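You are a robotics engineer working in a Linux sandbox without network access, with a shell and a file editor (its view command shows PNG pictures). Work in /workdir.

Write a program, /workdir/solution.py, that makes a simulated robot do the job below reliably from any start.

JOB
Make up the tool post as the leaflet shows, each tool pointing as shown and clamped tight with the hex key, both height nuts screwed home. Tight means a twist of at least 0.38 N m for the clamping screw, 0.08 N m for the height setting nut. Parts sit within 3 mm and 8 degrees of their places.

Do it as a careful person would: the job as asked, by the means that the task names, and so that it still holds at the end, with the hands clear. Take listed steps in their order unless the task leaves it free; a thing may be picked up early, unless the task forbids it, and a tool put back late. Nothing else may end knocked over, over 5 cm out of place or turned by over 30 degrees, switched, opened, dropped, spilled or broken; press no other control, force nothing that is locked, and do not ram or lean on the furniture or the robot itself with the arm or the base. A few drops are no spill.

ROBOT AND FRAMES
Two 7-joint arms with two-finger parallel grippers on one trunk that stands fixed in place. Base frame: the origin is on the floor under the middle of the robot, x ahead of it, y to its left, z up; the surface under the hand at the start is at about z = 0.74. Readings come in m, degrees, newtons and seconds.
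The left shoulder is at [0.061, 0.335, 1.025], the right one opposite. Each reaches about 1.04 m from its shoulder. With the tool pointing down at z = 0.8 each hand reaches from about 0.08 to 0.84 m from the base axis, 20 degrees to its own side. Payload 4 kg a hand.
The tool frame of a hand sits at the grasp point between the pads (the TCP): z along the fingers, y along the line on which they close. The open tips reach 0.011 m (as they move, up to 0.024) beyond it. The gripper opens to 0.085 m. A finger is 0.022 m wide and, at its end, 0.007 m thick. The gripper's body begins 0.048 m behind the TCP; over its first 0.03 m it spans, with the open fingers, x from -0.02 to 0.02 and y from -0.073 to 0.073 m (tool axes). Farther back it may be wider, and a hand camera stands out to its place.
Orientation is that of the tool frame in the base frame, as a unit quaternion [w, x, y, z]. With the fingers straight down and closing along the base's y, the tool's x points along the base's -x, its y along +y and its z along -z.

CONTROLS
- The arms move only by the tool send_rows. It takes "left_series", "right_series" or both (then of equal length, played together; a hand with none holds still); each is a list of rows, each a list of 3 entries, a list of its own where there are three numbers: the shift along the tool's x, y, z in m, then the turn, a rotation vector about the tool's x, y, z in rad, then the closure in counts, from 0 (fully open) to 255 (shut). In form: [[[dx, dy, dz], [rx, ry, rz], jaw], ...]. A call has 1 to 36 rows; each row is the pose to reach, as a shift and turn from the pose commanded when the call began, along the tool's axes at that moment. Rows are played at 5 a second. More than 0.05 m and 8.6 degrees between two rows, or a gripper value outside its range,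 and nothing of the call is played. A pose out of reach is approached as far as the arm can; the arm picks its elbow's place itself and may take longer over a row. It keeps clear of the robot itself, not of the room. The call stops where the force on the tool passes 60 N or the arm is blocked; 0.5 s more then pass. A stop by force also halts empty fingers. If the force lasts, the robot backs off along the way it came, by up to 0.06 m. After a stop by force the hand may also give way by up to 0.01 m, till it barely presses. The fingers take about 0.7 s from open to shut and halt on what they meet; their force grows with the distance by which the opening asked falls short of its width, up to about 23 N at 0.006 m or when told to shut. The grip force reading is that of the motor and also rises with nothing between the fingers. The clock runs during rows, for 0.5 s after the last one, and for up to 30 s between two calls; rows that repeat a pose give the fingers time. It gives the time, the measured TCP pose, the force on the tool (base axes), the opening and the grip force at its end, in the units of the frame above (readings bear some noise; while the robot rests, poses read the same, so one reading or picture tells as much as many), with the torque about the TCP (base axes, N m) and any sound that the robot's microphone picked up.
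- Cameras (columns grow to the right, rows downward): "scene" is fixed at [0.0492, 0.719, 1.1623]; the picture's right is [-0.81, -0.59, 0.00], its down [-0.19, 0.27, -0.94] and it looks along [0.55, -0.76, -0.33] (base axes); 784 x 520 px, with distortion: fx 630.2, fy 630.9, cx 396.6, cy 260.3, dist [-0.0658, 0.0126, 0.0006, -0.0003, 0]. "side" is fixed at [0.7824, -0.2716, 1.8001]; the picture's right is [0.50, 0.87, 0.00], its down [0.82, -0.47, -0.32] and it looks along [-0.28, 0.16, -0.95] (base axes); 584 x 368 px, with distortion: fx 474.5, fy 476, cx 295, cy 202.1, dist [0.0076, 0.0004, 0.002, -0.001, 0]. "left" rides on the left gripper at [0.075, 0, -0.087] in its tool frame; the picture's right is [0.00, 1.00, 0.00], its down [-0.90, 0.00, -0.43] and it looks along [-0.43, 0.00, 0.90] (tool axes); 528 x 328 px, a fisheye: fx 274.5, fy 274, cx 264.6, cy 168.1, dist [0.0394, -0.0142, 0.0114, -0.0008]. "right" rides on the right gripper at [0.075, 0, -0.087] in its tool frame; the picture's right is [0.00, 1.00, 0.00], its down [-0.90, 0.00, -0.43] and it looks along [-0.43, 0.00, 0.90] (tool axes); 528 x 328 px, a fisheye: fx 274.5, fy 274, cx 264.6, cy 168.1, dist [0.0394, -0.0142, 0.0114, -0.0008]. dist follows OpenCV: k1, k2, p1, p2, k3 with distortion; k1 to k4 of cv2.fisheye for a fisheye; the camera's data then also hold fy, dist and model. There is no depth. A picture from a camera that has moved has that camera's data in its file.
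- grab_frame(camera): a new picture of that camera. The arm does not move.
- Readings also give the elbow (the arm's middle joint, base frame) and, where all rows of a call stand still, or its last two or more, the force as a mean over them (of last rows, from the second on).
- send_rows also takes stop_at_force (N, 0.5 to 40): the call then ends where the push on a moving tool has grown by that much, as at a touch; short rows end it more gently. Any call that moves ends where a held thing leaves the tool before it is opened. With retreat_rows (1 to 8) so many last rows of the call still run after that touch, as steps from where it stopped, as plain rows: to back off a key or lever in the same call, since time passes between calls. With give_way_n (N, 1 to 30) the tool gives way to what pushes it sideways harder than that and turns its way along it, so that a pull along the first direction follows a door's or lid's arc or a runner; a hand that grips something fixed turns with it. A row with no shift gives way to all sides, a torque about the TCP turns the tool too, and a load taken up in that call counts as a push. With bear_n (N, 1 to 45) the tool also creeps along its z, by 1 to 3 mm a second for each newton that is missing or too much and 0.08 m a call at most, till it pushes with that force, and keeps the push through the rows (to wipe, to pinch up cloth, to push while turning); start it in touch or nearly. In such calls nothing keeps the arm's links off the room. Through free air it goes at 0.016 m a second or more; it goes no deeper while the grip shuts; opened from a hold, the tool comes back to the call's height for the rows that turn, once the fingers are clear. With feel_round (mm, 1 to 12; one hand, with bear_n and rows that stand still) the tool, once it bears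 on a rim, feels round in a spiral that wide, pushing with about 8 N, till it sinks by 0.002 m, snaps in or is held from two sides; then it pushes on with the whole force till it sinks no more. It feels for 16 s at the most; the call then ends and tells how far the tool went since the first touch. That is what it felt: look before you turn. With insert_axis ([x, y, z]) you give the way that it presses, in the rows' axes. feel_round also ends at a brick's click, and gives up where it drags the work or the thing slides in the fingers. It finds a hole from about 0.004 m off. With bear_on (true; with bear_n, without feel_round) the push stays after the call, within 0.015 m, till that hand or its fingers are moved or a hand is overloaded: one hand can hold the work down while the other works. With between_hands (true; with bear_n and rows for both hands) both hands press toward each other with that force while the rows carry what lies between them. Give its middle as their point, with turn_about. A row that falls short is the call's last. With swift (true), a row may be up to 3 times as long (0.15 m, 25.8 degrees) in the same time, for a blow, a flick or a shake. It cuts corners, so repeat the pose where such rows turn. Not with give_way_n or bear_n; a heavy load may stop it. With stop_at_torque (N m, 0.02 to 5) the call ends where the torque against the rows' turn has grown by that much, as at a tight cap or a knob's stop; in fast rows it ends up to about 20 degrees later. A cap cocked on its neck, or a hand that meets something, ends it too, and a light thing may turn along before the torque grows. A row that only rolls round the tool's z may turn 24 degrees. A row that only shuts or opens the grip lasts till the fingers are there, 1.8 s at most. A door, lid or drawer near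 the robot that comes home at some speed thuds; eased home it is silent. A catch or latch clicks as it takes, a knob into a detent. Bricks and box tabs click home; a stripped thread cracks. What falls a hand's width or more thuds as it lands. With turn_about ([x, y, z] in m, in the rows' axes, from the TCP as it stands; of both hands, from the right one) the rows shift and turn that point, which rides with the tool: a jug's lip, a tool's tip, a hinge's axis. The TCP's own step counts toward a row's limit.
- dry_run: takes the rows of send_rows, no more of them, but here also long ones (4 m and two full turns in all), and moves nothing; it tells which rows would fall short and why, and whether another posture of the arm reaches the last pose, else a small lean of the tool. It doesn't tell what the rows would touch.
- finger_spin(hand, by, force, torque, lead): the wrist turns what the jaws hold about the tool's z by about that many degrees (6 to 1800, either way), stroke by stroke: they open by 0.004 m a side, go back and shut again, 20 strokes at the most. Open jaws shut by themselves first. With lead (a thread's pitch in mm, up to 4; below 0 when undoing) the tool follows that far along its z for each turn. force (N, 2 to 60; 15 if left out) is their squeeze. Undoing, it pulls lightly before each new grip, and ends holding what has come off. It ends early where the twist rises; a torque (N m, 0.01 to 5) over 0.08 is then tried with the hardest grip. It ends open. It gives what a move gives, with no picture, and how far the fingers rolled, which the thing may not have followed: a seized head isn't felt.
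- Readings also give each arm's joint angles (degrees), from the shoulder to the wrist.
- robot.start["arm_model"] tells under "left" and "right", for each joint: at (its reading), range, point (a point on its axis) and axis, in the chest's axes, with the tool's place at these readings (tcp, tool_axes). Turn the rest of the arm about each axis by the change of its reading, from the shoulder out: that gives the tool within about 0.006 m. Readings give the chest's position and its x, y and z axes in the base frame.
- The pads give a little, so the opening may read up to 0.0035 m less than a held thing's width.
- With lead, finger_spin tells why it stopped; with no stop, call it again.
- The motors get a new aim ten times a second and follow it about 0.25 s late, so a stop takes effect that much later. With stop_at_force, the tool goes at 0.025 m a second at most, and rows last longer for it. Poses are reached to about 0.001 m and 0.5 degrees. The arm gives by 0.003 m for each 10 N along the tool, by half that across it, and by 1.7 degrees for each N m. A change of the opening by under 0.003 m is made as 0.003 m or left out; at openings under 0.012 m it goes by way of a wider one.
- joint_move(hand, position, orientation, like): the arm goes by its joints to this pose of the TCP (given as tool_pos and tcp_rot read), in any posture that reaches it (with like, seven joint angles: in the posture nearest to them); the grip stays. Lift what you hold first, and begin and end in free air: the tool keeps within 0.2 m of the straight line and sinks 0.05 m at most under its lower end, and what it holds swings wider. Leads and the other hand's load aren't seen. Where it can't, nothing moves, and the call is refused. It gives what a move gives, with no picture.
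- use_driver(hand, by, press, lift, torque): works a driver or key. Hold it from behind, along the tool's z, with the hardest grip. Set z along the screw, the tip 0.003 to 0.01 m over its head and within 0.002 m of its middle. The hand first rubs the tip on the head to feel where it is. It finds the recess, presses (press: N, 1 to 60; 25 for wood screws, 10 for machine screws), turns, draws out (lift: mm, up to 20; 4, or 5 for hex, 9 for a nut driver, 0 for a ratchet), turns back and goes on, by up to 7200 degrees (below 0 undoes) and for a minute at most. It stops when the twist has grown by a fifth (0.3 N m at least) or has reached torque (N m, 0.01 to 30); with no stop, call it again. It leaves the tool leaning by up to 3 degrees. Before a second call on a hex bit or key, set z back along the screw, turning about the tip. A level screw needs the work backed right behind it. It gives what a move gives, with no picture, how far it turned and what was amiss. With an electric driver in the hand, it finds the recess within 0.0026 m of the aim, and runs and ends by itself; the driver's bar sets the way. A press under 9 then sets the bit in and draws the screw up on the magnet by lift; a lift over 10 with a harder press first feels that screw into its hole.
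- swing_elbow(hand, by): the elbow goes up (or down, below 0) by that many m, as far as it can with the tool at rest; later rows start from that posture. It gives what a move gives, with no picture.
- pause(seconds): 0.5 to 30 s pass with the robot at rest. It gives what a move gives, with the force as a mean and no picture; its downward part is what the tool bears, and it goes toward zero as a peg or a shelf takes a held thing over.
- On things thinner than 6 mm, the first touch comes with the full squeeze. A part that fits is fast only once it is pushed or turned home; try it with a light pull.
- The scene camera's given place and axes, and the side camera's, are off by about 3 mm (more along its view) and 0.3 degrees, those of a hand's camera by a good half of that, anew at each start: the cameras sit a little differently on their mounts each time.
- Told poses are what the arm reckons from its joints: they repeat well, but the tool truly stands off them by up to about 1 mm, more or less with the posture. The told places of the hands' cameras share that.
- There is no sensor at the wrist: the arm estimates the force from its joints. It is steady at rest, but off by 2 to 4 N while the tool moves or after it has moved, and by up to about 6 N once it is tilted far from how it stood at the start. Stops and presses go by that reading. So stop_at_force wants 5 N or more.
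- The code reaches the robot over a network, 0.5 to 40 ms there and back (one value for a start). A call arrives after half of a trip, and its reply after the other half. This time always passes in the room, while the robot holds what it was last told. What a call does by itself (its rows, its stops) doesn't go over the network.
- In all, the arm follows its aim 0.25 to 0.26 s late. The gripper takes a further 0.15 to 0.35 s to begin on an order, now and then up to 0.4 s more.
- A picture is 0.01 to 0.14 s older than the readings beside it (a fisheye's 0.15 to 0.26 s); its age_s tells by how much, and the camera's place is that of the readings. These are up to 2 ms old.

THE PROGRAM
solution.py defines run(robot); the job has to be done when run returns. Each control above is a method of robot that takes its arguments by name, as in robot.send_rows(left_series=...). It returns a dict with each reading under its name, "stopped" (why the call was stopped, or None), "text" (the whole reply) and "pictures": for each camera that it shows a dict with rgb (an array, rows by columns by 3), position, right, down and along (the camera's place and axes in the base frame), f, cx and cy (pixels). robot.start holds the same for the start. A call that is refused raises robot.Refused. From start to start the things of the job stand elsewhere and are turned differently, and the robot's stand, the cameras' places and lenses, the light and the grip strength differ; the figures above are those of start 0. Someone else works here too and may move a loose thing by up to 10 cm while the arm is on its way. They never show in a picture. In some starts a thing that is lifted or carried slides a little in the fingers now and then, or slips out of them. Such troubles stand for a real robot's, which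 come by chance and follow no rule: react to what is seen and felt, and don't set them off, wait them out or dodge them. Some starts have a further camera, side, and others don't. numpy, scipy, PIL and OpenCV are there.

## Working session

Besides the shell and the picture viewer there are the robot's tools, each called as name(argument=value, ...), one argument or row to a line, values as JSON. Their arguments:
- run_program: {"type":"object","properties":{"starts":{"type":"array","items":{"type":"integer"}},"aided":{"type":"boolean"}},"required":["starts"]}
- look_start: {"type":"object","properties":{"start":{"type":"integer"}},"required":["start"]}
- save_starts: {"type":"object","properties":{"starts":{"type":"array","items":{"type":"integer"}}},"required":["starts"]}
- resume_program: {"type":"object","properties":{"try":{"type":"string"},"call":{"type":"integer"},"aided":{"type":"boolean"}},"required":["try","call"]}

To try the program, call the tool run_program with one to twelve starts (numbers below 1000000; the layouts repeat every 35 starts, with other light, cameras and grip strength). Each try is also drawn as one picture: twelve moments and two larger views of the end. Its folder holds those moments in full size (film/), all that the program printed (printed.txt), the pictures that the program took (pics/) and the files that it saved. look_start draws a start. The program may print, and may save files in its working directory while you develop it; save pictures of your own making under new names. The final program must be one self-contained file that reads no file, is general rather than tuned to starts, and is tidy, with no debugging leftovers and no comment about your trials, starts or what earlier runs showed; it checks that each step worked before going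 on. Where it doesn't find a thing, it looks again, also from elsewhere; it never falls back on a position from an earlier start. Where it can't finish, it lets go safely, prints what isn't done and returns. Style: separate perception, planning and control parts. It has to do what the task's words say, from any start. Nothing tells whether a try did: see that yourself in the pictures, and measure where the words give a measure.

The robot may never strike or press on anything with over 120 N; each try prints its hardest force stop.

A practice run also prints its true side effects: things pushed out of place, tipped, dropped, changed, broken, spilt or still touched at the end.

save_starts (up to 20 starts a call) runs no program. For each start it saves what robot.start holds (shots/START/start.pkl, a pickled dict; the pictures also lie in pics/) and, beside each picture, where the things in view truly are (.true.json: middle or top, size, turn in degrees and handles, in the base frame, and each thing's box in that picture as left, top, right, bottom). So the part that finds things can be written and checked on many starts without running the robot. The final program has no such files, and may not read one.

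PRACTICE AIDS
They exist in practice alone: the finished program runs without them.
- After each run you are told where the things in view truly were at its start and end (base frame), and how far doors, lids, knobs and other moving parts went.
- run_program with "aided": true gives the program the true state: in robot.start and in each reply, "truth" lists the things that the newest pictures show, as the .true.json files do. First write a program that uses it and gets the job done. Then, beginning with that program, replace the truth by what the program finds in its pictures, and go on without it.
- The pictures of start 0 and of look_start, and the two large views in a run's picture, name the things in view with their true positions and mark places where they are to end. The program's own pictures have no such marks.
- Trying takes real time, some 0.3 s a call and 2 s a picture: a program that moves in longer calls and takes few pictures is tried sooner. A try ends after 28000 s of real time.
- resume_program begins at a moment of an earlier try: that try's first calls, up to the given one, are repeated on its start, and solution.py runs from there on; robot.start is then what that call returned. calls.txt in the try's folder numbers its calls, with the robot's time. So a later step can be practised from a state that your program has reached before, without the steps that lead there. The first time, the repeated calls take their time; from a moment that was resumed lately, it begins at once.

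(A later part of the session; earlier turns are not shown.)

```bash
cd /workdir && cat src/70_crew.py src/86_shove.py; cat t34.py; cat r.sh f.sh build.sh
```

```text
class Scout:
    """Both arms and what they know: moving about freely, and looking for things."""

    def __init__(self, robot):
        readings = dict(robot.start)
        self.robot, self.arms = robot, [Arm(robot, side, readings) for side in ('left', 'right')]
        self.world, self.searches = World(BENCH), 0

    def other(self, arm):
        return self.arms[arm is self.arms[0]]

    def arm_near(self, point):
        return self.arms[bool(point[1] < 0)]

    def terrain(self, but=(), wary=False):
        """The things in the hands' way; if `wary`, with room on the block for any part that is lacking."""
        world = self.world
        bodies = world.obstacles([*but, *(arm.held for arm in self.arms)])
        if wary and world.parts and any(world.lacking().values()):
            bodies.append(Body(ABOVE_BLOCK, world.block.T))
        return Terrain(bodies, BENCH, world.front)

    def park(self, arm):
        """Take a hand aside, and turn its arm over if the shoulder is bent the awkward way."""
        if np.abs(arm.T - arm.stand).max() > 0.02:
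            arm.travel(arm.stand, self.terrain(wary=True))
        joints = arm.reading('joint angles')
        if joints[1] < -3 or abs(joints[0]) > 120:
            arm.untangle()

    def go(self, arm, goal, width=None):
        """Bring one hand to a pose, with the other out of its way."""
        self.park(self.other(arm))
        arm.travel(goal, self.terrain(), width)

    def view_from(self, arm, choices):
        """A picture from the easiest of some poses, given with their costs; None if none is within reach."""
        width = None if arm.held else 0.08
        terrain, load = self.terrain(wary=True), load_of(arm, width)
        costs = arm.reach.strain([T for T, _ in choices]) + [cost for _, cost in choices]
        for k in np.argsort(costs)[:np.isfinite(costs).sum()]:
            T = choices[k][0]
            if terrain.gap(apply(T, load), 12) > 0.015 and plan_route(arm, T, terrain, width):
                self.park(self.other(arm))
                arm.travel(T, terrain, width)
                return arm.look()
        return None

    def close_views(self, arm, target, count, distance=0.17, facing=None, part=None):
        """Pictures of a spot from places well apart; with `facing`, from that side; with a part, where it shows."""
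        poses = [(camera_pose(target, azimuth, dip, distance + more), abs(dip - 68) / 60 + 25 * more)
                 for azimuth in range(0, 360, 20) for dip in (45, 55, 65, 75, 90, 105, 120)
                 for more in (0, 0.025, 0.06)]
        if facing is not None:
            poses = [(T, cost + 6 * max(0.0, 0.6 + (T @ CAMERA)[:3, 2] @ facing)) for T, cost in poses]
        if part:
            hidden = self.terrain([part]).screened(apply(part.T, thin(part.shape.skin, 0.008)),
                                                   np.array([(T @ CAMERA)[:3, 3] for T, _ in poses]))
            poses = [(T, cost + 5 * share) for (T, cost), share in zip(poses, hidden)]
        views = []
        for _ in range(count):
            turns = abs(arm.reach.posture([T for T, _ in poses])[2] - arm.roll) / 400
            repeats = [sum(3 * max(0, 1 - np.linalg.norm((T @ CAMERA)[:3, 3] - view.eye) / 0.09) for view in views)
                       for T, _ in poses]
            choices = [(T, cost + turn + repeat) for (T, cost), turn, repeat in zip(poses, turns, repeats)]
            view = self.view_from(arm, choices)
            views += [view] if view else []
        return views

    def overhead_views(self, arm, spots, height):
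        ways = list(itertools.product((180, 90, 270, 0), (60, 75, 90, 100, 110, 120), (0, 0.035)))
        views = [self.view_from(arm, [(camera_pose([x, y, BENCH], azimuth, dip, height + more),
                                       abs(dip - 90) / 30 + (azimuth != 180) + 60 * more)
                                      for azimuth, dip, more in ways]) for x, y in spots]
        return [view for view in views if view]

    def sweep(self, arm, middle, height=0.28):
        """Pictures from above of the arm's half of the bench."""
        ys = [middle[1] + arm.sign * (0.065 + 0.13 * k) for k in range(4)]
        return self.overhead_views(arm, [(middle[0] - 0.15 + 0.03 * (-1) ** k, y) for k, y in enumerate(ys[::-1])]
                                   + [(middle[0] + 0.05 - 0.03 * (-1) ** k, y) for k, y in enumerate(ys)], height)

    def survey(self):
        """Find the block, the cameras' true seats, the fixtures and the loose parts."""
        world = self.world = World(BENCH)
        for arm in self.arms:
            self.park(arm)
        views = self.survey_block(self.glimpse_block())
        world.home = world.block.T
        world.find_fixtures(views)
        world.find_leaflet(views)
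        world.parts = world.find_parts(world.lacking(), views, *world.bounds())
        for key in (part for part in world.parts if part.kind is KEYS):
            world.note_key_home(key)
        note('survey', {k.name: n for k, n in world.lacking().items() if n}, len(world.fixtures), world.block.T[:3, 3] / MM)

    def glimpse_block(self):
        """Roughly where the block stands, from the first pictures or else from new ones."""
        middle = spot_block([View(picture) for picture in self.robot.start['pictures'].values()], BENCH)
        if middle is None:
            middle = spot_block([view for arm in self.arms for view in self.overhead_views(
                arm, [(x, arm.sign * 0.1) for x in (0.5, 0.62)], 0.42)], BENCH)
        if middle is None:
            raise Trouble('the block is not to be seen')
        return middle + 0.012 * X

    def survey_block(self, middle):
        """Look over the bench and round the block; finds the block and the cameras' seats, and gives the views."""
        world = self.world
        world.block, world.leaflet = Body(BLOCK, pose(middle)), Body(LEAFLET, pose(middle + 0.1 * X))
        views, rounds = [], []
        for arm in self.arms:
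            arm.mount = np.eye(4)
            views += self.sweep(arm, middle)
            rounds.append([self.view_from(arm, [
                (camera_pose(middle + 0.06 * Z, azimuth + aside, dip, 0.2), abs(aside) / 100 + abs(dip - 70) / 100)
                for dip in (65, 75, 85, 95, 105) for aside in (0, -20, 20)]) for azimuth in (70, 140, 220, 290)])
        if not world.find_block(views, middle):
            raise Trouble('the block is not to be seen')
        for arm, round_ in zip(self.arms, rounds):
            own = [view for view in views if view.arm is arm]
            arm.mount = calibrate(world.block, [view for view in round_ if view] + best_views(own, world.block, 2))
            for view in own:
                view.T = view.told @ arm.mount
        return views

    def loose(self):
        return [part for part in self.world.parts if not part.seat and all(arm.held is not part for arm in self.arms)]

    def look_over(self, views, low, high):
        """Between two corners, look for the parts that are lacking or that the views do not show in their places."""
        world, doubtful = self.world, []
        for body in world.fixtures:
            if between(body.middle, low, high):
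                world.follow_fixture(body, views)
        for part in (part for part in self.loose() if between(part.middle, low, high)):
            others = world.bodies([part])
            if agreement(part, best_views(views, part, 4, others), others)[0] < 0.8 * part.kind.seen:
                note('gone', part.kind.name, part.middle / MM)
                doubtful.append(part)
        world.parts = [part for part in world.parts if part not in doubtful]
        found = world.find_parts(world.lacking(), views, low, high)
        world.parts += found
        for part in doubtful:
            if world.lacking()[part.kind] and all(overlap(part, other) < 0.002 for other in found):
                world.parts.append(part)
        note('found', [(p.kind.name, p.middle / MM, round(p.match, 2)) for p in found], {k.name: n for k, n in world.lacking().items() if n})

    def search_near(self, point, radius):
        arm = self.arm_near(point)
        spots = [(point + radius / 2 * level(a))[:2] for a in (45, 135, 225, 315)]
        views = self.overhead_views(arm, spots, 0.16 + radius / 2)
        views += self.close_views(arm, np.r_[point[:2], BENCH], 2, 0.16 + radius / 2)
        self.look_over(views, point - radius, point + radius)

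    def search_block(self):
        """Look for lacking parts on top of the block, from other places each time."""
        self.searches += 1
        world, middle = self.world, self.world.block.T[:3, 3]
        spots = [(middle + 0.075 * level(137 * self.searches + 72 * k) - 0.015 * X)[:2] for k in range(5)]
        found = world.find_parts_on_block(world.lacking(), self.overhead_views(self.arm_near(middle), spots, 0.27))
        world.parts += found
        note('found on block', [(p.kind.name, p.middle / MM, round(p.match, 2)) for p in found])

    def search_all(self):
        """Look over the whole bench again, each time from other places."""
        self.searches += 1
        middle = self.world.home[:3, 3] + 0.04 * level(137 * self.searches)
        self.look_over([view for arm in self.arms for view in self.sweep(arm, middle, 0.23)], *self.world.bounds())

    def look_for(self, part, everywhere):
        """Look for a missing part about its last place. A fitted one that is nowhere else is to be checked again."""
        world = self.world
        known = [p for p in world.parts if p is not part]
        world.parts = list(known)

        def finds():
            return [p for p in self.loose() if p.kind is part.kind and p not in known]

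        def in_seat(found, seat):
            place = apply(world.block.T @ seat.T, found.shape.middle)
            return np.linalg.norm(found.middle - place) < 0.004 and angle(found.T[:3, 2], Z) < 8

        try:
            self.search_near(part.middle, 0.13)
            by_block = np.linalg.norm((part.middle - world.block.middle)[:2]) < 0.16
            if by_block and not finds() and (everywhere or not part.seat):
                self.search_block()
                world.parts = [p for p in world.parts if not (part.seat and p in finds() and in_seat(p, part.seat))]
            if everywhere and all(found.match < 0.55 for found in finds()):
                doubtful = finds()
                world.parts = [p for p in world.parts if p not in doubtful]
                self.search_all()
                world.parts += doubtful * (not finds())
            for found in finds():
                if np.linalg.norm(found.middle - part.middle) < 0.008:
                    found.failures = part.failures
                if part.seat:
                    self.inspect(self.arm_near(found.middle), found)
        finally:
            if part.seat and not any(found.views for found in finds()):
                world.parts = [p for p in world.parts if p not in finds()] + [part]

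    def inspect(self, arm, part):
        """Fit a part to close views; a tool whose insert does not show in them is looked at from both sides too."""
        views, others = self.close_views(arm, part.middle, 2, part=part), self.world.bodies([part])
        before = part.middle    # dev
        locate(part, views, others, BENCH)
        if part.kind is TOOLS and part.match > TOOLS.seen and insert_shows(part, views, others) < 0.7:
            across = unit(np.cross(part.T[:3, 0], Z))
            views += [view for sign in BOTH for view in self.close_views(arm, part.middle, 1, facing=sign * across)]
            settle_tool(part, views, others)
            refine(part, views, others, BENCH)
        note('inspect', part.kind.name, (part.middle - before) / MM, part.match, view=views[0], bodies=[part])
        if part.match < part.kind.seen:
            raise Missing(part)
        part.views = views

    def sight(self, view):
        """Take the block's place afresh from a picture by the hand that is to work on it."""
        before = self.world.block.T    # dev
        found = self.world.track_block(view)
        note('block', (self.world.block.T - before)[:3, 3] / MM, self.world.block.match, view=view, bodies=[self.world.block, *self.world.parts])
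        if not found:
            self.find_block_again(self.world.block.T[:3, 3])
            raise Trouble('the block was not where it had been')

    def find_block_again(self, point):
        arm = self.arm_near(point)
        views = self.overhead_views(arm, [(point + [x, y, 0])[:2] for x in (-0.09, 0) for y in (-0.06, 0.06)], 0.3)
        point = spot_block(views, BENCH)
        if point is None or not self.world.find_block(views, point):
            raise Trouble('the block is not to be seen')


GIVE = 0.012    # by how much the arm lags behind while it slides the block


class Mover(Tightener):
    """Drawing the block within reach of an upright hand, and putting it back."""

    rest_home = None

    def shove(self, body, face, distance, width, tilt, depth=0.0):
        """Slide a body along the x axis of `face` with two fingers that bear on it there, `depth` above their tips."""
        way = np.sign(distance)
        bearing = pose(np.array([-11 * way, 0, tip_reach(width / MM)]) * MM - depth * Z)
        touch = face @ pose(rotation=rot(Y, -tilt) @ DOWN) @ inverse(bearing)
        back, terrain = -way * 0.008 * face[:3, 0], self.terrain([body])
        choices = [(arm, shifted(touch @ pose(rotation=rot(Z, turn)), back)) for arm in self.arms for turn in (0, 180)]
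        arm, start = min(choices, key=lambda choice: min(terrain.crowding(choice[1], width), 20) + sum(
            choice[0].reach.strain(shifted(choice[1], shift)) for shift in (0.03 * Z, distance * face[:3, 0])))
        self.go(arm, shifted(start, 0.03 * Z), width)
        if arm.push(start, 10, step=0.01) > 0.003:
            arm.move(0.03 * Z)
            raise Trouble(f'something is in the way of the hand by the {body.shape.name}')
        arm.glide(shifted(start, distance * face[:3, 0] - back), step=0.004, rest=5)
        note('shoved', arm.force, (arm.T - start)[:3, 3] / MM, distance / MM)
        moved = (arm.T - start)[:3, 3] @ face[:3, 0] - way * 0.008
        arm.move(2 * back + 0.004 * Z, step=0.005)
        arm.move(0.04 * Z)
        return arm, shifted(body.T, moved * face[:3, 0])

    def shove_block(self, distance):
        world = self.world
        face = world.block.T @ pose(np.array([41.9, 0, BLOCK_TOP] if distance < 0 else [-41.9, 0, 52]) * MM)
        _, T = self.shove(world.block, face, distance + math.copysign(GIVE, distance), 0.05, 22, 0.022 * (distance < 0))
        world.move_block(T)
        self.find_block_again(T[:3, 3])

    def shove_rest(self, distance):
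        """Slide the key's rest, with the key on it, square to its long sides."""
        world, rest = self.world, self.world.rest
        across = rest.T @ pose(rotation=rot(Z, 90 * np.sign(rest.T[0, 1])))
        arm, T = self.shove(rest, across @ pose([-0.035 * np.sign(distance), 0, 0.003]), distance, 0.05, 0)
        for part in self.loose():
            if overlap(part, rest) > -0.003:
                part.T = T @ inverse(rest.T) @ part.T
        if world.key_home is not None:
            world.key_home = T @ inverse(rest.T) @ world.key_home
        rest.T = T
        views = self.close_views(arm, rest.middle, 2, 0.22)
        refit(rest, views, (4, 4, 0.1), (0, 0, 3), world.bodies([rest]), (9, 6, 3, 1.5))
        note('rest', (rest.T - T)[:3, 3] / MM, rest.match)

    def shortfall(self):
        """By how much the block stands too far off."""
        for pull in np.arange(0, 0.2, 0.003):
            shift = -pull * self.world.block.T[:3, 0]
            if all(any(self.can_drive(arm, seat, shift) for arm in self.arms) for seat in SCREW_SEATS):
                return pull
        raise Trouble('the block is out of reach')

    def draw_in(self):
        world = self.world
        for _ in range(4):
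            if not self.shortfall():
                return
            pull = max(self.shortfall() + 0.008, 0.012)
            zone = [Body(BLOCK, world.block.T @ pose(-d * X)) for d in np.arange(pull + 0.015, -0.03, -0.02)]
            push = self.rest_shift(zone[0])
            if push:
                zone += [Body(REST, shifted(world.rest.T, d * X)) for d in (-push - 0.01, 0.03)]
            for part in self.loose():
                if part.kind is not KEYS and not outside(apply(part.T, part.shape.skin), zone, 0.01).all():
                    self.lay_aside(part, zone)
            if push:
                self.rest_home = world.rest.T if self.rest_home is None else self.rest_home
                self.shove_rest(-push)
            self.shove_block(-pull)
        raise Trouble('the block did not come within reach')

    def rest_shift(self, block):
        """How far the key's rest has to give way to the block."""
        rest = self.world.rest
        if rest is None:
            return 0.0
        corners = apply(inverse(block.T) @ rest.T, REST.skin)
        reach = corners[abs(corners[:, 1]) < 0.09, 0].max(initial=-1) + 0.06
        room = apply(rest.T, REST.corners)[:, 0].min() - self.world.front + 0.015
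        return min(reach + 0.005, room) if reach > 0.008 else 0.0

    def push_back(self):
        world = self.world
        for _ in range(3):
            distance = (inverse(world.block.T) @ world.home)[0, 3]
            if distance < 0.02:
                break
            self.shove_block(distance)
        if self.rest_home is not None and np.linalg.norm((self.rest_home - world.rest.T)[:3, 3]) > 0.02:
            self.shove_rest(np.linalg.norm((self.rest_home - world.rest.T)[:3, 3]))
exec(open('/workdir/t30.py').read())
def topmap(job, focus=None, half=0.12, name=None):
    t=job.terrain(); c=np.round((focus[:2]-t.ORIGIN)/MM).astype(int); h=int(half/MM)
    top=t.top[c[0]-h:c[0]+h,c[1]-h:c[1]+h][::-1,::-1]
    im=cv2.applyColorMap((np.sqrt(((top-BENCH)/0.09).clip(0,1))*255).astype(np.uint8),cv2.COLORMAP_VIRIDIS)
    return cv2.resize(im,(400,400),interpolation=cv2.INTER_NEAREST)
def why(job,part,goal):
    P=Planner(job.arms, job.terrain([part]), part, goal, job.rests_for(part))
    c,s=P.solve(); print(c,desc(s))
    for h,(arm,g) in enumerate(P.holds):
        if np.isfinite(P.strains[h,0].min()):
            k=P.strains[h,0].argmin(); T=P._tools(g,0)[k]; f,hd=(apply(T,p) for p in hand_points(round(g.width/MM))); f2,hd2=(apply(T,p) for p in hand_points(round(g.width/MM)+7))
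            print(arm.side,h%len(GRASPS[part.kind]),g.point*1e3,round(P.strains[h,0,k],2),P._check_stand(h,0)[0],np.round(np.array([P.terrain.gap(f,1),P.terrain.gap(hd,3),P.terrain.gap(f2,1),P.terrain.gap(hd2,3)])*1e3,1))
def allshots(run,lo=0,hi=99999): return [shot(run,int(f[-8:-4])) for f in sorted(glob.glob(f'runs/{run}/s*.pkl')) if lo<=int(f[-8:-4])<=hi]
#!/bin/bash
# usage: r.sh run/cNNNN ['last step'] [tries]
cd /workdir; printf 'Job.attempt.__defaults__ = (%s,)\ndef run(robot):\n    resume(robot, "%s", %s)\n' "${3:-2}" "$1" "$([ -n "$2" ] && echo "'$2'" || echo None)" > v/res.py; ./build.sh dev v/res.py
#!/bin/bash
# usage: f.sh [tries] -> dev build of the whole job
cd /workdir; printf 'Job.attempt.__defaults__ = (%s,)\ndef run(robot):\n    job = Job(robot)\n    job.carry_out()\n    verdict(job)\n' "${1:-4}" > v/res.py; ./build.sh dev v/res.py
#!/bin/bash
# usage: build.sh dev [exp files]  -> development solution.py ; build.sh -> final
cd /workdir
if [ -n "$1" ]; then shift; cat src/[0-9]*.py devhooks.py "$@" > solution.py
else cat src/[0-9]*.py | grep -v -E '^\s*note\(|# dev$' > solution.py; fi
python3 -m py_compile solution.py && wc -l solution.py
```

```bash
cd /workdir && grep -n "no free way\|STEP\|plan " runs/054_start89/log.txt | tail -50 | cut -c1-220; ls runs/054_start89/c0*.pkl | tail -20; cat t30.py | head -60
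```

```text
62:   206 plan spindle pick l g1 tilt0 | place l g1 tilt0
66:   214 plan spindle place l g1 tilt0
76:   226 plan spindle pick r g3 tilt19 | place r g3 tilt20
78:   235 plan spindle pick r g3 tilt19 | place r g3 tilt20
83:   243 plan spindle place r g3 tilt20
92:   255 plan holder pick l g1 tilt0 | place l g1 tilt0
94:   263 plan holder pick l g1 tilt0 | place l g1 tilt0
98:   271 plan holder place l g1 tilt0
109:   287 plan holder 
111:   296 plan holder 
118:   328 plan holder 
120:   335 plan holder pick l g5 tilt25 | put l g5 tilt18 @[ 0.55 -0.04  0.74] | pick l g0 tilt0 | place l g0 tilt0
125:   346 plan holder put l g5 tilt18 @[ 0.55 -0.04  0.74] | pick l g0 tilt0 | place l g0 tilt0
129:   348 plan holder place l g5 tilt18
153:   375 plan holder pick l g0 tilt0 | place l g0 tilt0
159:   381 plan holder pick l g0 tilt0 | place l g0 tilt0
169:   389 plan holder place l g0 tilt0
190:   404 plan tool 
198:   412 plan tool 
223:   438 plan tool pick l g7 tilt0 | place l g7 tilt0
230:   445 plan tool pick l g7 tilt0 | place l g7 tilt0
240:   453 plan tool place l g7 tilt0
272:   477 plan tool pick l g2 tilt7 | place l g2 tilt0
280:   485 plan tool pick l g2 tilt7 | place l g2 tilt0
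289:   492 plan tool place l g2 tilt0
320:   515 plan screw pick l g0 tilt0 | place l g0 tilt0
327:   522 plan screw pick l g1 tilt0 | place l g1 tilt0
338:   530 plan screw place l g1 tilt0
370:   556 plan screw pick l g8 tilt14 | place l g8 tilt66
377:   563 plan screw pick l g10 tilt0 | place l g10 tilt81
387:   571 plan screw place l g10 tilt81
419:   598 plan screw pick r g3 tilt24 | place r g3 tilt25
427:   606 plan screw pick r g3 tilt25 | place r g3 tilt25
437:   614 plan screw place r g3 tilt25
470:   642 plan screw 
480:   652 plan screw 
515:   687 plan screw pick r g4 tilt44 | place r g4 tilt37
522:   694 plan screw pick r g4 tilt44 | place r g4 tilt37
523:fit the near right screw: there is no free way for the hand
525:   695 plan screw pick r g11 tilt0 | place r g11 tilt82
535:   702 plan screw place r g11 tilt82
536:fit the near right screw: there is no free way for the hand
538:   703 plan screw place r g11 tilt82
539:fit the near right screw: there is no free way for the hand
541:   704 plan screw place r g11 tilt0
590:   765 plan screw pick r g11 tilt0 | place r g11 tilt82
597:   772 plan screw pick r g11 tilt0 | place r g11 tilt82
608:   780 plan screw place r g11 tilt82
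609:fit the near right screw: there is no free way for the hand
611:   781 plan screw place r g11 tilt0
exec(open('/workdir/dev.py').read())
true_things=truth
exec(open('/workdir/devhooks.py').read())
def shot(run,n):
    d=pickle.load(open(f'/workdir/runs/{run}/s%04d.pkl'%n,'rb')); v=View(d['pic'],d['mount'],[Body(finger_screen(round(d['width']/MM)),d['T'])]); v.tool=d['T']; v.side=d['side']; return vls: cannot access 'runs/054_start89/c0*.pkl': No such file or directory
```

```bash
cd /workdir && ls runs/054_start89 | grep -v '^s0' | tr '\n' ' ' | cut -c1-1500; echo; cat devhooks.py; sed -n 515,615p runs/054_start89/log.txt | cut -c1-200
```

```text
c0000.state c0073.state c0129.state c0164.state c0200.state c0226.state c0255.state c0287.state c0307.state c0348.state c0357.state c0404.state c0419.state c0477.state c0515.state c0556.state c0598.state c0642.state c0668.state c0695.state c0703.state c0704.state calls.txt film film.png log.txt o0081_inspect.jpg o0084_hover.jpg o0088_gauge.jpg o0092_gauge.jpg o0136_inspect.jpg o0140_hover.jpg o0144_gauge.jpg o0148_block.jpg o0148_gauge.jpg o0163_block.jpg o0163_examine.jpg o0171_inspect.jpg o0175_hover.jpg o0179_gauge.jpg o0183_block.jpg o0183_gauge.jpg o0199_block.jpg o0199_examine.jpg o0206_inspect.jpg o0210_hover.jpg o0214_gauge.jpg o0218_block.jpg o0218_gauge.jpg o0225_block.jpg o0225_examine.jpg o0235_inspect.jpg o0239_hover.jpg o0243_gauge.jpg o0247_block.jpg o0247_gauge.jpg o0254_block.jpg o0254_examine.jpg o0263_inspect.jpg o0267_hover.jpg o0271_gauge.jpg o0275_block.jpg o0275_gauge.jpg o0296_inspect.jpg o0302_hover.jpg o0335_inspect.jpg o0341_hover.jpg o0346_gauge.jpg o0381_inspect.jpg o0385_hover.jpg o0389_gauge.jpg o0393_block.jpg o0393_gauge.jpg o0412_inspect.jpg o0445_inspect.jpg o0449_hover.jpg o0453_gauge.jpg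 o0457_block.jpg o0457_gauge.jpg o0476_block.jpg o0476_examine.jpg o0485_inspect.jpg o0488_hover.jpg o0492_gauge.jpg o0496_block.jpg o0496_gauge.jpg o0514_block.jpg o0514_examine.jpg o0522_inspect.jpg o0526_hover.jpg o0530_gauge.jpg o0534_block.jpg o0534_gauge.jpg o0541_block.jpg o0563_inspect.jpg o0567_hover.jpg o0571_gauge.jpg o0576_block.jpg o0576_gauge.



import pickle, time, os, re
np.set_printoptions(precision=2, suppress=True, linewidth=200)
_call = Arm.call
import builtins
LOG = None
def print(*a, **k):
    global LOG
    if 'dev.py' in __import__('sys').argv[0] or __import__('os').getcwd() == '/workdir': return builtins.print(*a, **k)
    LOG = LOG or open('log.txt', 'w')
    k['flush'] = True; builtins.print(*a, **k, file=LOG)
    if isinstance(a[0], str) and not a[0].startswith((' ', '==')): builtins.print(CALLS[0], *[str(v)[:150] for v in a], flush=True)
def verdict(job):
    if job.world.home is None or 'truth' not in job.robot.start: return
    seen = {}
    for arm in job.arms:
        try: views = job.close_views(arm, job.world.block.middle, 1, 0.26)
        except Trouble: continue
        for v in views:
            for t in v.truth or []: seen[t['name'], tuple(np.round(t['centre'], 2))] = t
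    job.let_be()
    block = [t for t in seen.values() if 'block' in t['name']]
    spindles = [t for t in seen.values() if 'spindle' in t['name'] and abs(t['centre'][2] - 0.81) < 0.01]
    B = job.world.block.T
    if block: B = pose([*block[0]['centre'][:2], BENCH], B[:3, :3])
    elif len(spindles) == 2: B = pose([*np.mean([t['centre'][:2] for t in spindles], 0), BENCH], B[:3, :3])
    out = []
    for seat in SEATS[2:]:
        c = apply(B @ seat.T, seat.kind.shape.corners); c = (c.min(0) + c.max(0)) / 2
        ts = [t for t in seen.values() if seat.kind.name in t['name'] and ('holder' in t['name']) == (seat.kind is HOLDERS) and 'board' not in t['name']]
        t = min(ts, key=lambda t: np.linalg.norm(t['centre'] - c), default=None)
        if t is None: out.append(seat.name[4:] + ' unseen'); continue
        d = (t['centre'] - c) @ B[:3, :3] / MM
        turn = 0 if seat.kind.round else min(abs(wrap(t['yaw'] - heading((B @ T)[:3, 0]) - {TOOLS: 90}.get(seat.kind, 0))) for T in seat.poses) if seat.kind is not SPINDLES else abs((t['yaw'] - heading(B[:3, 0])) % 60 - 30)
        if np.linalg.norm(d) > 2.2 or turn > 5 or t['tilt'] > 3: out.append('%s %s turn %d tilt %d' % (seat.name[4:], np.round(d, 1), turn, t['tilt']))
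    print('VERDICT', 'fine' if not out else out, 'wall', round(time.time() - T0))
SHOTS = []
CALLS = [0]
T0 = time.time()
def look(self, name=''):
    r = self.robot.grab_frame(camera=self.side); pic = r['pictures'][self.side]
    CALLS[0] += 1
    pickle.dump({'pic': pic, 'side': self.side, 'T': self.T, 'width': self.width, 'name': name, 'mount': self.mount}, open('s%04d.pkl' % CALLS[0], 'wb'))
    v = self.view(pic); v.number = CALLS[0]; v.truth = r.get('truth')
    return v
def call(self, control, **a):
    CALLS[0] += 1
    try:
        return _call(self, control, **a)
    except Trouble as e:
        if 'refused' in str(e): CALLS[0] -= 1
        raise
    finally:
        r = self.readings
        ex = [l for l in r['text'].split('\n') if l and not l.startswith(('left_', 'right_', 'chest', 't:')) and 'joints allow' not in l]
        ex = [l.split('; the commanded')[0].replace('the force on the tool changed by as much as was asked', 'force') for l in ex]
        if ex: print('  #', CALLS[0], r.get('t'), control, ex, self.force)
Arm.look, Arm.call = look, call
GLOBALS = {'block': BLOCK, 'rest': REST, 'leaflet': LEAFLET, 'L': BOARDS[1], 'R': BOARDS[-1], **{'shape ' + k.name: k.shape for k in KINDS}, **{'kind ' + k.name: k for k in KINDS},
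           **{s.name: s for s in SEATS}, **{f'grasp {k.name} {i}': g for k in KINDS for i, g in enumerate(GRASPS[k])}}
CLASSES = {c.__name__: c for c in (Job, Arm, World, Body, Part, Reach, Grasp)}
def save(job, name, step=None):
    ids = {id(v): k for k, v in GLOBALS.items()}; ids[id(job.robot)] = 'robot'; ids.update({id(c): 'class ' + n for n, c in CLASSES.items()}); ids[id(job.arms[0].readings)] = 'readings'
    class P(pickle.Pickler):
        def persistent_id(self, o): return 'view' if isinstance(o, View) else ids.get(id(o))
    with open(name + '.state', 'wb') as f: P(f).dump((job, CALLS[0], step, {k: v for k, v in job.arms[0].readings.items() if k not in ('pictures', 'truth')}))
def restore(robot, path):
    readings = {}
    class U(pickle.Unpickler):
        def persistent_load(self, k): return {'robot': robot, 'view': None, 'readings': readings}[k] if k in ('robot', 'view', 'readings') else CLASSES[k[6:]] if k.startswith('class ') else GLOBALS[k]
    job, CALLS[0], step, old = U(open('/workdir/runs/' + path + '.state', 'rb')).load()
    readings.update(old)
    if robot: readings.update(robot.start)
    for p in job.world.parts: p.views = []
    job.step = step
    for a in job.arms: a.stand = pose([0.42, a.sign * 0.52, 1.05], rot(Z, a.sign * 130) @ DOWN)
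    if not hasattr(job.world, 'key_home'): job.world.key_home = getattr(job, 'key_home', None); job.key_used = job.world.key_home is not None
    return job
def resume(robot, path, last=None):
    job = restore(robot, path)
    names = [n for n, _ in job.steps()]
    if last:
        steps = job.steps()[:names.index(last) + 1]; job.steps = lambda: steps
    job.first = names.index(job.step); job.carry_out()
    if not last: verdict(job)
def show(view, bodies, name, half=None, size=400):
    uv = view.project(apply(bodies[0].T, bodies[0].shape.corners)); c = (uv.min(0) + uv.max(0)) / 2; h = half or max((uv.max(0) - uv.min(0)).max() / 2 * 1.5, 30)
    s = size / 2 / h; M = np.array([[s, 0, size / 2 - s * c[0]], [0, s, size / 2 - s * c[1]]])
    im = cv2.warpAffine(view.rgb[:, :, ::-1].copy(), M, (size, size), flags=cv2.INTER_CUBIC); im = (255 * (im / 255.) ** 0.7).astype(np.uint8)
    for b in bodies[:1] + [b for b in bodies[1:] if np.linalg.norm(b.middle - bodies[0].middle) < 0.12]:
        t = Trace(b, view, 2, [o for o in bodies if o is not b])
        for p, k in zip(t.pixels, t.match()): cv2.circle(im, tuple(np.round((s * (p - c) + size / 2) * 16).astype(int).tolist()), 14, (0, int(255 * k), int(255 * (1 - k))), -1, cv2.LINE_AA, 4)
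    cv2.putText(im, '%d %s' % (CALLS[0], name), (3, 14), 0, 0.5, (0, 255, 255), 1)
    cv2.imwrite('o%04d_%s.jpg' % (CALLS[0], name.replace(' ', '_')), im)
def desc(steps): return ' | '.join('%s %s g%d tilt%d'%(s.action,s.arm.side[0],[k for k in GRASPS.values() if s.grasp in k][0].index(s.grasp),angle((s.T@s.grasp.T)[:3,2],-Z))+(' @%s'%np.round(s.T[:3,3],2) if s.action in('put','pass') else '') for s in steps)
def note(name, *values, view=None, bodies=(), steps=None, job=None):
    if job:
        drift(job)
        print('==', CALLS[0], *values, 't', job.arms[0].readings['t'], 'wall', round(time.time() - T0), 'cpu', round(time.process_time()), flush=True)
        steps = vars(job).pop('steps', None)
        if values[0] in dict(job.steps()): save(job, 'c%04d' % CALLS[0], values[0])
        if steps: job.steps = steps
        return
    if view is not None and getattr(view, 'truth', None) and name != 'block':
        b = bodies[0]; c = apply(b.T, b.shape.corners); c = (c.min(0) + c.max(0)) / 2
        ts = [t for t in view.truth if {'ends': 'tool'}.get(b.shape.name, b.shape.name) in t['name'] and ('holder' in t['name']) == (b.shape.name == 'holder') and 'board' not in t['name']]
        if ts:
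            t = min(ts, key=lambda t: np.linalg.norm(t['centre'] - c))
            values = (*values, 'TRUE', (t['centre'] - c) / MM, 'yaw', t['yaw'], round(heading(b.T[:3, 0])), 'tilt', t['tilt'], round(angle(b.T[:3, 2], Z), 1))
    print('  ', CALLS[0], name, *[round(float(v), 2) if isinstance(v, (float, np.floating)) else v for v in values], desc(steps) if steps else '', flush=True)
    if view is not None: show(view, bodies, name)
def truth(arm, name, radius=0.12):
    r = arm.robot.grab_frame(camera=arm.side); CALLS[0] += 1
    for t in r.get('truth') or []:
        if name in t['name'] and np.linalg.norm(np.array(t['centre'][:2]) - arm.T[:2, 3]) < radius: print('   truth', t['name'], t['centre'], t['yaw'], t['tilt'])
def nearest(w, kind, xy):
    return min((p for p in w.parts if p.kind is kind), key=lambda p: np.linalg.norm(p.middle[:2] - xy))
def rel(crew, T): return (inverse(crew.world.block.T) @ T)[:3, 3] / MM
def at(crew, x, y, z, yaw=0): return crew.world.block.T @ pose(np.array([x, y, z]) * MM, rot(Z, yaw))
DRIFT = {}
def drift(job, label=''):
    if job.world.home is None or 'truth' not in job.robot.start: return
    seen = job.robot.grab_frame(camera='scene').get('truth') or []; CALLS[0] += 1
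    block = [t for t in seen if 'block' in t['name']]
    if not block: return
    B = pose([*block[0]['centre'][:2], BENCH], job.world.block.T[:3, :3]); out = []
    now = {'block': np.r_[(B - job.world.home)[:3, 3] / MM, block[0]['yaw']]}
    for part in job.world.parts:
        seat = part.seat
        if not seat: continue
        c = apply(B @ seat.T, seat.kind.shape.corners); c = (c.min(0) + c.max(0)) / 2
        ts = [t for t in seen if seat.kind.name in t['name'] and ('holder' in t['name']) == (seat.kind is HOLDERS) and 'board' not in t['name']]
        t = min(ts, key=lambda t: np.linalg.norm(t['centre'] - c), default=None)
        if t is None or np.linalg.norm(t['centre'] - c) > 0.03: continue
        turn = 0 if seat.kind.round else (t['yaw'] - block[0]['yaw'] + 30) % 60 - 30 if seat.kind is SPINDLES else (t['yaw'] - block[0]['yaw'] + 45) % 90 - 45
        now[seat.name[4:]] = np.r_[(t['centre'] - c) @ B[:3, :3] / MM, turn]
        if k not in DRIFT or abs(v - DRIFT[k])[:3].max() > 0.7 or abs(v - DRIFT[k])[3] > 1.5:
            DRIFT[k] = v; out.append('%s %s' % (k, np.round(v, 1)))
    if out: print('  ', CALLS[0], 'DRIFT', label, '; '.join(out))
FORCE = False
   687 plan screw pick r g4 tilt44 | place r g4 tilt37
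  # 688 1622.9 send_rows ['stops so far: 3'] [1.  0.7 0.9]
  # 689 1624.0 send_rows ['stops so far: 3'] [0.9 0.8 0.9]
  # 691 1624.9 send_rows ['stops so far: 3'] [0.  1.  0.9]
  # 692 1627.6 send_rows ['stops so far: 3'] [ 1.3 -0.6  0.6]
  # 693 1628.7 send_rows ['stops so far: 3'] [1.4 0.7 0.2]
   694 inspect screw [-0.02  0.27 -0.16] 0.47 TRUE [-0.77 -1.81 -1.85] yaw -88.0 175 tilt 81 82.0 
   694 plan screw pick r g4 tilt44 | place r g4 tilt37
fit the near right screw: there is no free way for the hand
== 695 fit the near right screw 2 t 1628.7 wall 1071 cpu 161
   695 plan screw pick r g11 tilt0 | place r g11 tilt82
  # 696 1633.1 send_rows ['stops so far: 3'] [ 1.6 -0.8  0. ]
  # 697 1634.2 send_rows ['stops so far: 3'] [ 1.2 -0.9 -0.1]
   698 hover [ 0.06 -0.38  0.01] 0.54 TRUE [-0.83 -1.45 -1.86] yaw -88.0 1 tilt 81 82.0 
  # 699 1636.3 send_rows ['stops so far: 3'] [0.5 0.  1. ]
  # 700 1637.4 send_rows ['stops so far: 3'] [0.5 0.1 1. ]
   700 took 12.8 13.0 24.7 0.8 
  # 701 1640.1 send_rows ['stops so far: 3'] [ 0.   0.8 -0.2]
   702 slid? 0.52 0.53 
   702 gauge [ 0.05 -0.92  0.04] [-0.09 -0.22  1.34] 0.52 TRUE [-0.4  -1.5  -1.46] yaw -88.0 0 tilt 81 81.9 
   702 plan screw place r g11 tilt82
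fit the near right screw: there is no free way for the hand
== 703 fit the near right screw 3 t 1640.1 wall 1080 cpu 163
   703 plan screw place r g11 tilt82
fit the near right screw: there is no free way for the hand
== 704 fit the near right screw 4 t 1640.1 wall 1082 cpu 163
   704 plan screw place r g11 tilt0
  # 705 1643.5 send_rows ['stops so far: 3'] [0.3 1.5 1. ]
  # 706 1644.6 send_rows ['stops so far: 3'] [0.2 1.3 0.6]
   707 slid? 0.44 0.48 
   707 gauge [-0.24  0.57 -0.09] [ 0.03  0.27 -0.51] 0.44 TRUE [-0.71 -0.26 -1.5 ] yaw -87.0 -1 tilt 81 82.3 
  # 708 1645.9 send_rows ['stops so far: 3'] [ 0.1 -0.5  0.2]
  # 709 1647.2 send_rows ['stops so far: 3'] [-0.3  0.1 -0.4]
  # 710 1647.9 send_rows ['stops so far: 3'] [-0.7 -0.3  0.7]
  # 711 1649.1 send_rows ['stops so far: 3'] [-0.2  1.   1.5]
  # 712 1650.4 send_rows ['stops so far: 3'] [ 0.7  0.4 -0.8]
  # 713 1651.3 send_rows ['stops so far: 3'] [ 0.4 -0.8 -0.7]
  # 714 1653.8 send_rows ['stops so far: 3'] [ 1.4  0.4 -0.9]
  # 715 1654.9 send_rows ['stops so far: 3'] [ 1.4  0.5 -1. ]
  # 716 1657.4 send_rows ['stops so far: 3'] [ 0.7  0.1 -0.5]
  # 717 1658.5 send_rows ['stops so far: 3'] [ 0.5  0.3 -0.6]
  # 719 1660.0 send_rows ['stops so far: 3'] [0.  0.7 0.4]
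  # 720 1661.1 send_rows ['stops so far: 3'] [0.  0.7 0.6]
  # 722 1662.3 send_rows ['stops so far: 3'] [-1.1 -0.1  0.7]
  # 723 1663.4 send_rows ['stops so far: 3'] [-1.3  0.2  0.3]
  # 725 1664.9 send_rows ['stops so far: 3'] [0.4 0.6 0.7]
  # 726 1666.0 send_rows ['stops so far: 3'] [0.5 1.1 0.4]
  # 728 1667.7 send_rows ['stops so far: 3'] [-0.6 -0.2  0.9]
  # 729 1668.8 send_rows ['stops so far: 3'] [0.  0.5 0.7]
  # 731 1670.1 send_rows ['stops so far: 3'] [ 0.9  0.6 -0.1]
  # 732 1671.3 send_rows ['stops so far: 3'] [ 0.9 -0.1  0. ]
  # 734 1672.7 send_rows ['stops so far: 3'] [ 1.1  0.7 -0.3]
  # 735 1673.8 send_rows ['stops so far: 3'] [ 1.4  1.  -0.9]
  # 737 1675.9 send_rows ['stops so far: 3'] [0.3 0.8 0.5]
  # 738 1677.8 send_rows ['stops so far: 3'] [0.9 0.3 0.2]
  # 740 1681.6 send_rows ['stops so far: 3'] [0.2 0.3 0.6]
  # 741 1682.7 send_rows ['stops so far: 3'] [0.4 0.5 0.6]
  # 742 1685.3 send_rows ['stops so far: 3'] [ 1.6 -0.8  0.4]
  # 743 1686.4 send_rows ['stops so far: 3'] [ 1.4 -0.7  0.3]
  # 745 1687.9 send_rows ['stops so far: 3'] [ 1.5 -1.  -0.5]
  # 746 1689.0 send_rows ['stops so far: 3'] [ 1.4 -0.8 -0.4]
  # 748 1690.6 send_rows ['stops so far: 3'] [ 1.6 -0.1 -1.5]
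  # 749 1691.7 send_rows ['stops so far: 3'] [ 1.1  0.1 -0.8]
  # 751 1693.1 send_rows ['stops so far: 3'] [ 1.2 -1.6  0.4]
  # 752 1694.2 send_rows ['stops so far: 3'] [ 0.9 -1.1  0.6]
  # 754 1695.9 send_rows ['stops so far: 3'] [ 1.8 -1.4 -0.4]
  # 755 1697.0 send_rows ['stops so far: 3'] [ 1.7 -2.3 -0.7]
  # 757 1698.5 send_rows ['stops so far: 3'] [ 1.3 -1.3 -0.7]
  # 758 1699.7 send_rows ['stops so far: 3'] [ 1.2 -1.7 -0.3]
  # 760 1701.2 send_rows ['stops so far: 3'] [ 0.9 -1.1 -0.5]
  # 761 1702.3 send_rows ['stops so far: 3'] [ 0.9 -1.4  0.2]
  # 763 1703.7 send_rows ['stops so far: 3'] [ 0.9 -0.2 -0.4]
  # 764 1704.8 send_rows ['stops so far: 3'] [ 1.3 -1.1 -0.5]
   765 gone key [518.66  74.01 758.97] 
   765 found [('key', array([520.61,  73.04, 758.34]), np.float64(0.85))] {} 
   765 plan screw pick r g11 tilt0 | place r g11 tilt82
  # 766 1710.6 send_rows ['stops so far: 3'] [ 0.7 -0.7 -0.4]
  # 767 1711.7 send_rows ['stops so far: 3'] [ 0.3 -0.2  0. ]
  # 769 1712.7 send_rows ['stops so far: 3'] [ 0.3 -1.1 -0.8]
  # 770 1715.4 send_rows ['stops so far: 3'] [1.  1.1 1.3]
  # 771 1716.5 send_rows ['stops so far: 3'] [1.7 0.8 0.3]
   772 inspect screw [0.43 0.47 0.  ] 0.5 TRUE [-1.23 -1.62 -1.84] yaw -88.0 2 tilt 81 82.0 
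   772 plan screw pick r g11 tilt0 | place r g11 tilt82
  # 773 1719.2 send_rows ['stops so far: 3'] [ 1.3  0.4 -0.5]
  # 774 1722.0 send_rows ['stops so far: 3'] [0.7 0.7 0.3]
  # 775 1723.1 send_rows ['stops so far: 3'] [ 0.6  0.4 -0.4]
   776 hover [1.1  0.11 0.01] 0.54 TRUE [-2.33 -1.74 -1.86] yaw -88.0 0 tilt 81 82.0 
  # 777 1725.2 send_rows ['stops so far: 3'] [-0.2  0.2  0.8]
  # 778 1726.3 send_rows ['stops so far: 3'] [ 0.1 -0.1  1.1]
   778 took 12.8 13.0 24.4 0.88 
  # 779 1729.0 send_rows ['stops so far: 3'] [ 0.2  1.9 -0.5]
   780 slid? 0.54 0.55 
   780 gauge [-0.34 -0.6  -0.09] [ 0.06 -0.01 -0.8 ] 0.54 TRUE [-1.49 -0.3  -1.35] yaw -89.0 0 tilt 81 82.0 
   780 plan screw place r g11 tilt82
fit the near right screw: there is no free way for the hand
== 781 put down what is held 0 t 1729.0 wall 1152 cpu 177
   781 plan screw place r g11 tilt0
  # 782 1733.6 send_rows ['stops so far: 3'] [ 0.2  0.  -0.4]
  # 783 1734.8 send_rows ['stops so far: 3'] [0.4 0.1 0. ]
   784 slid? 0.46 0.48 
   784 gauge [-0.24  0.18 -0.01] [-0.09 -0.19  1.18] 0.46 TRUE [-1.15 -0.61 -1.89] yaw -90.0 -1 tilt 81 81.8 
```

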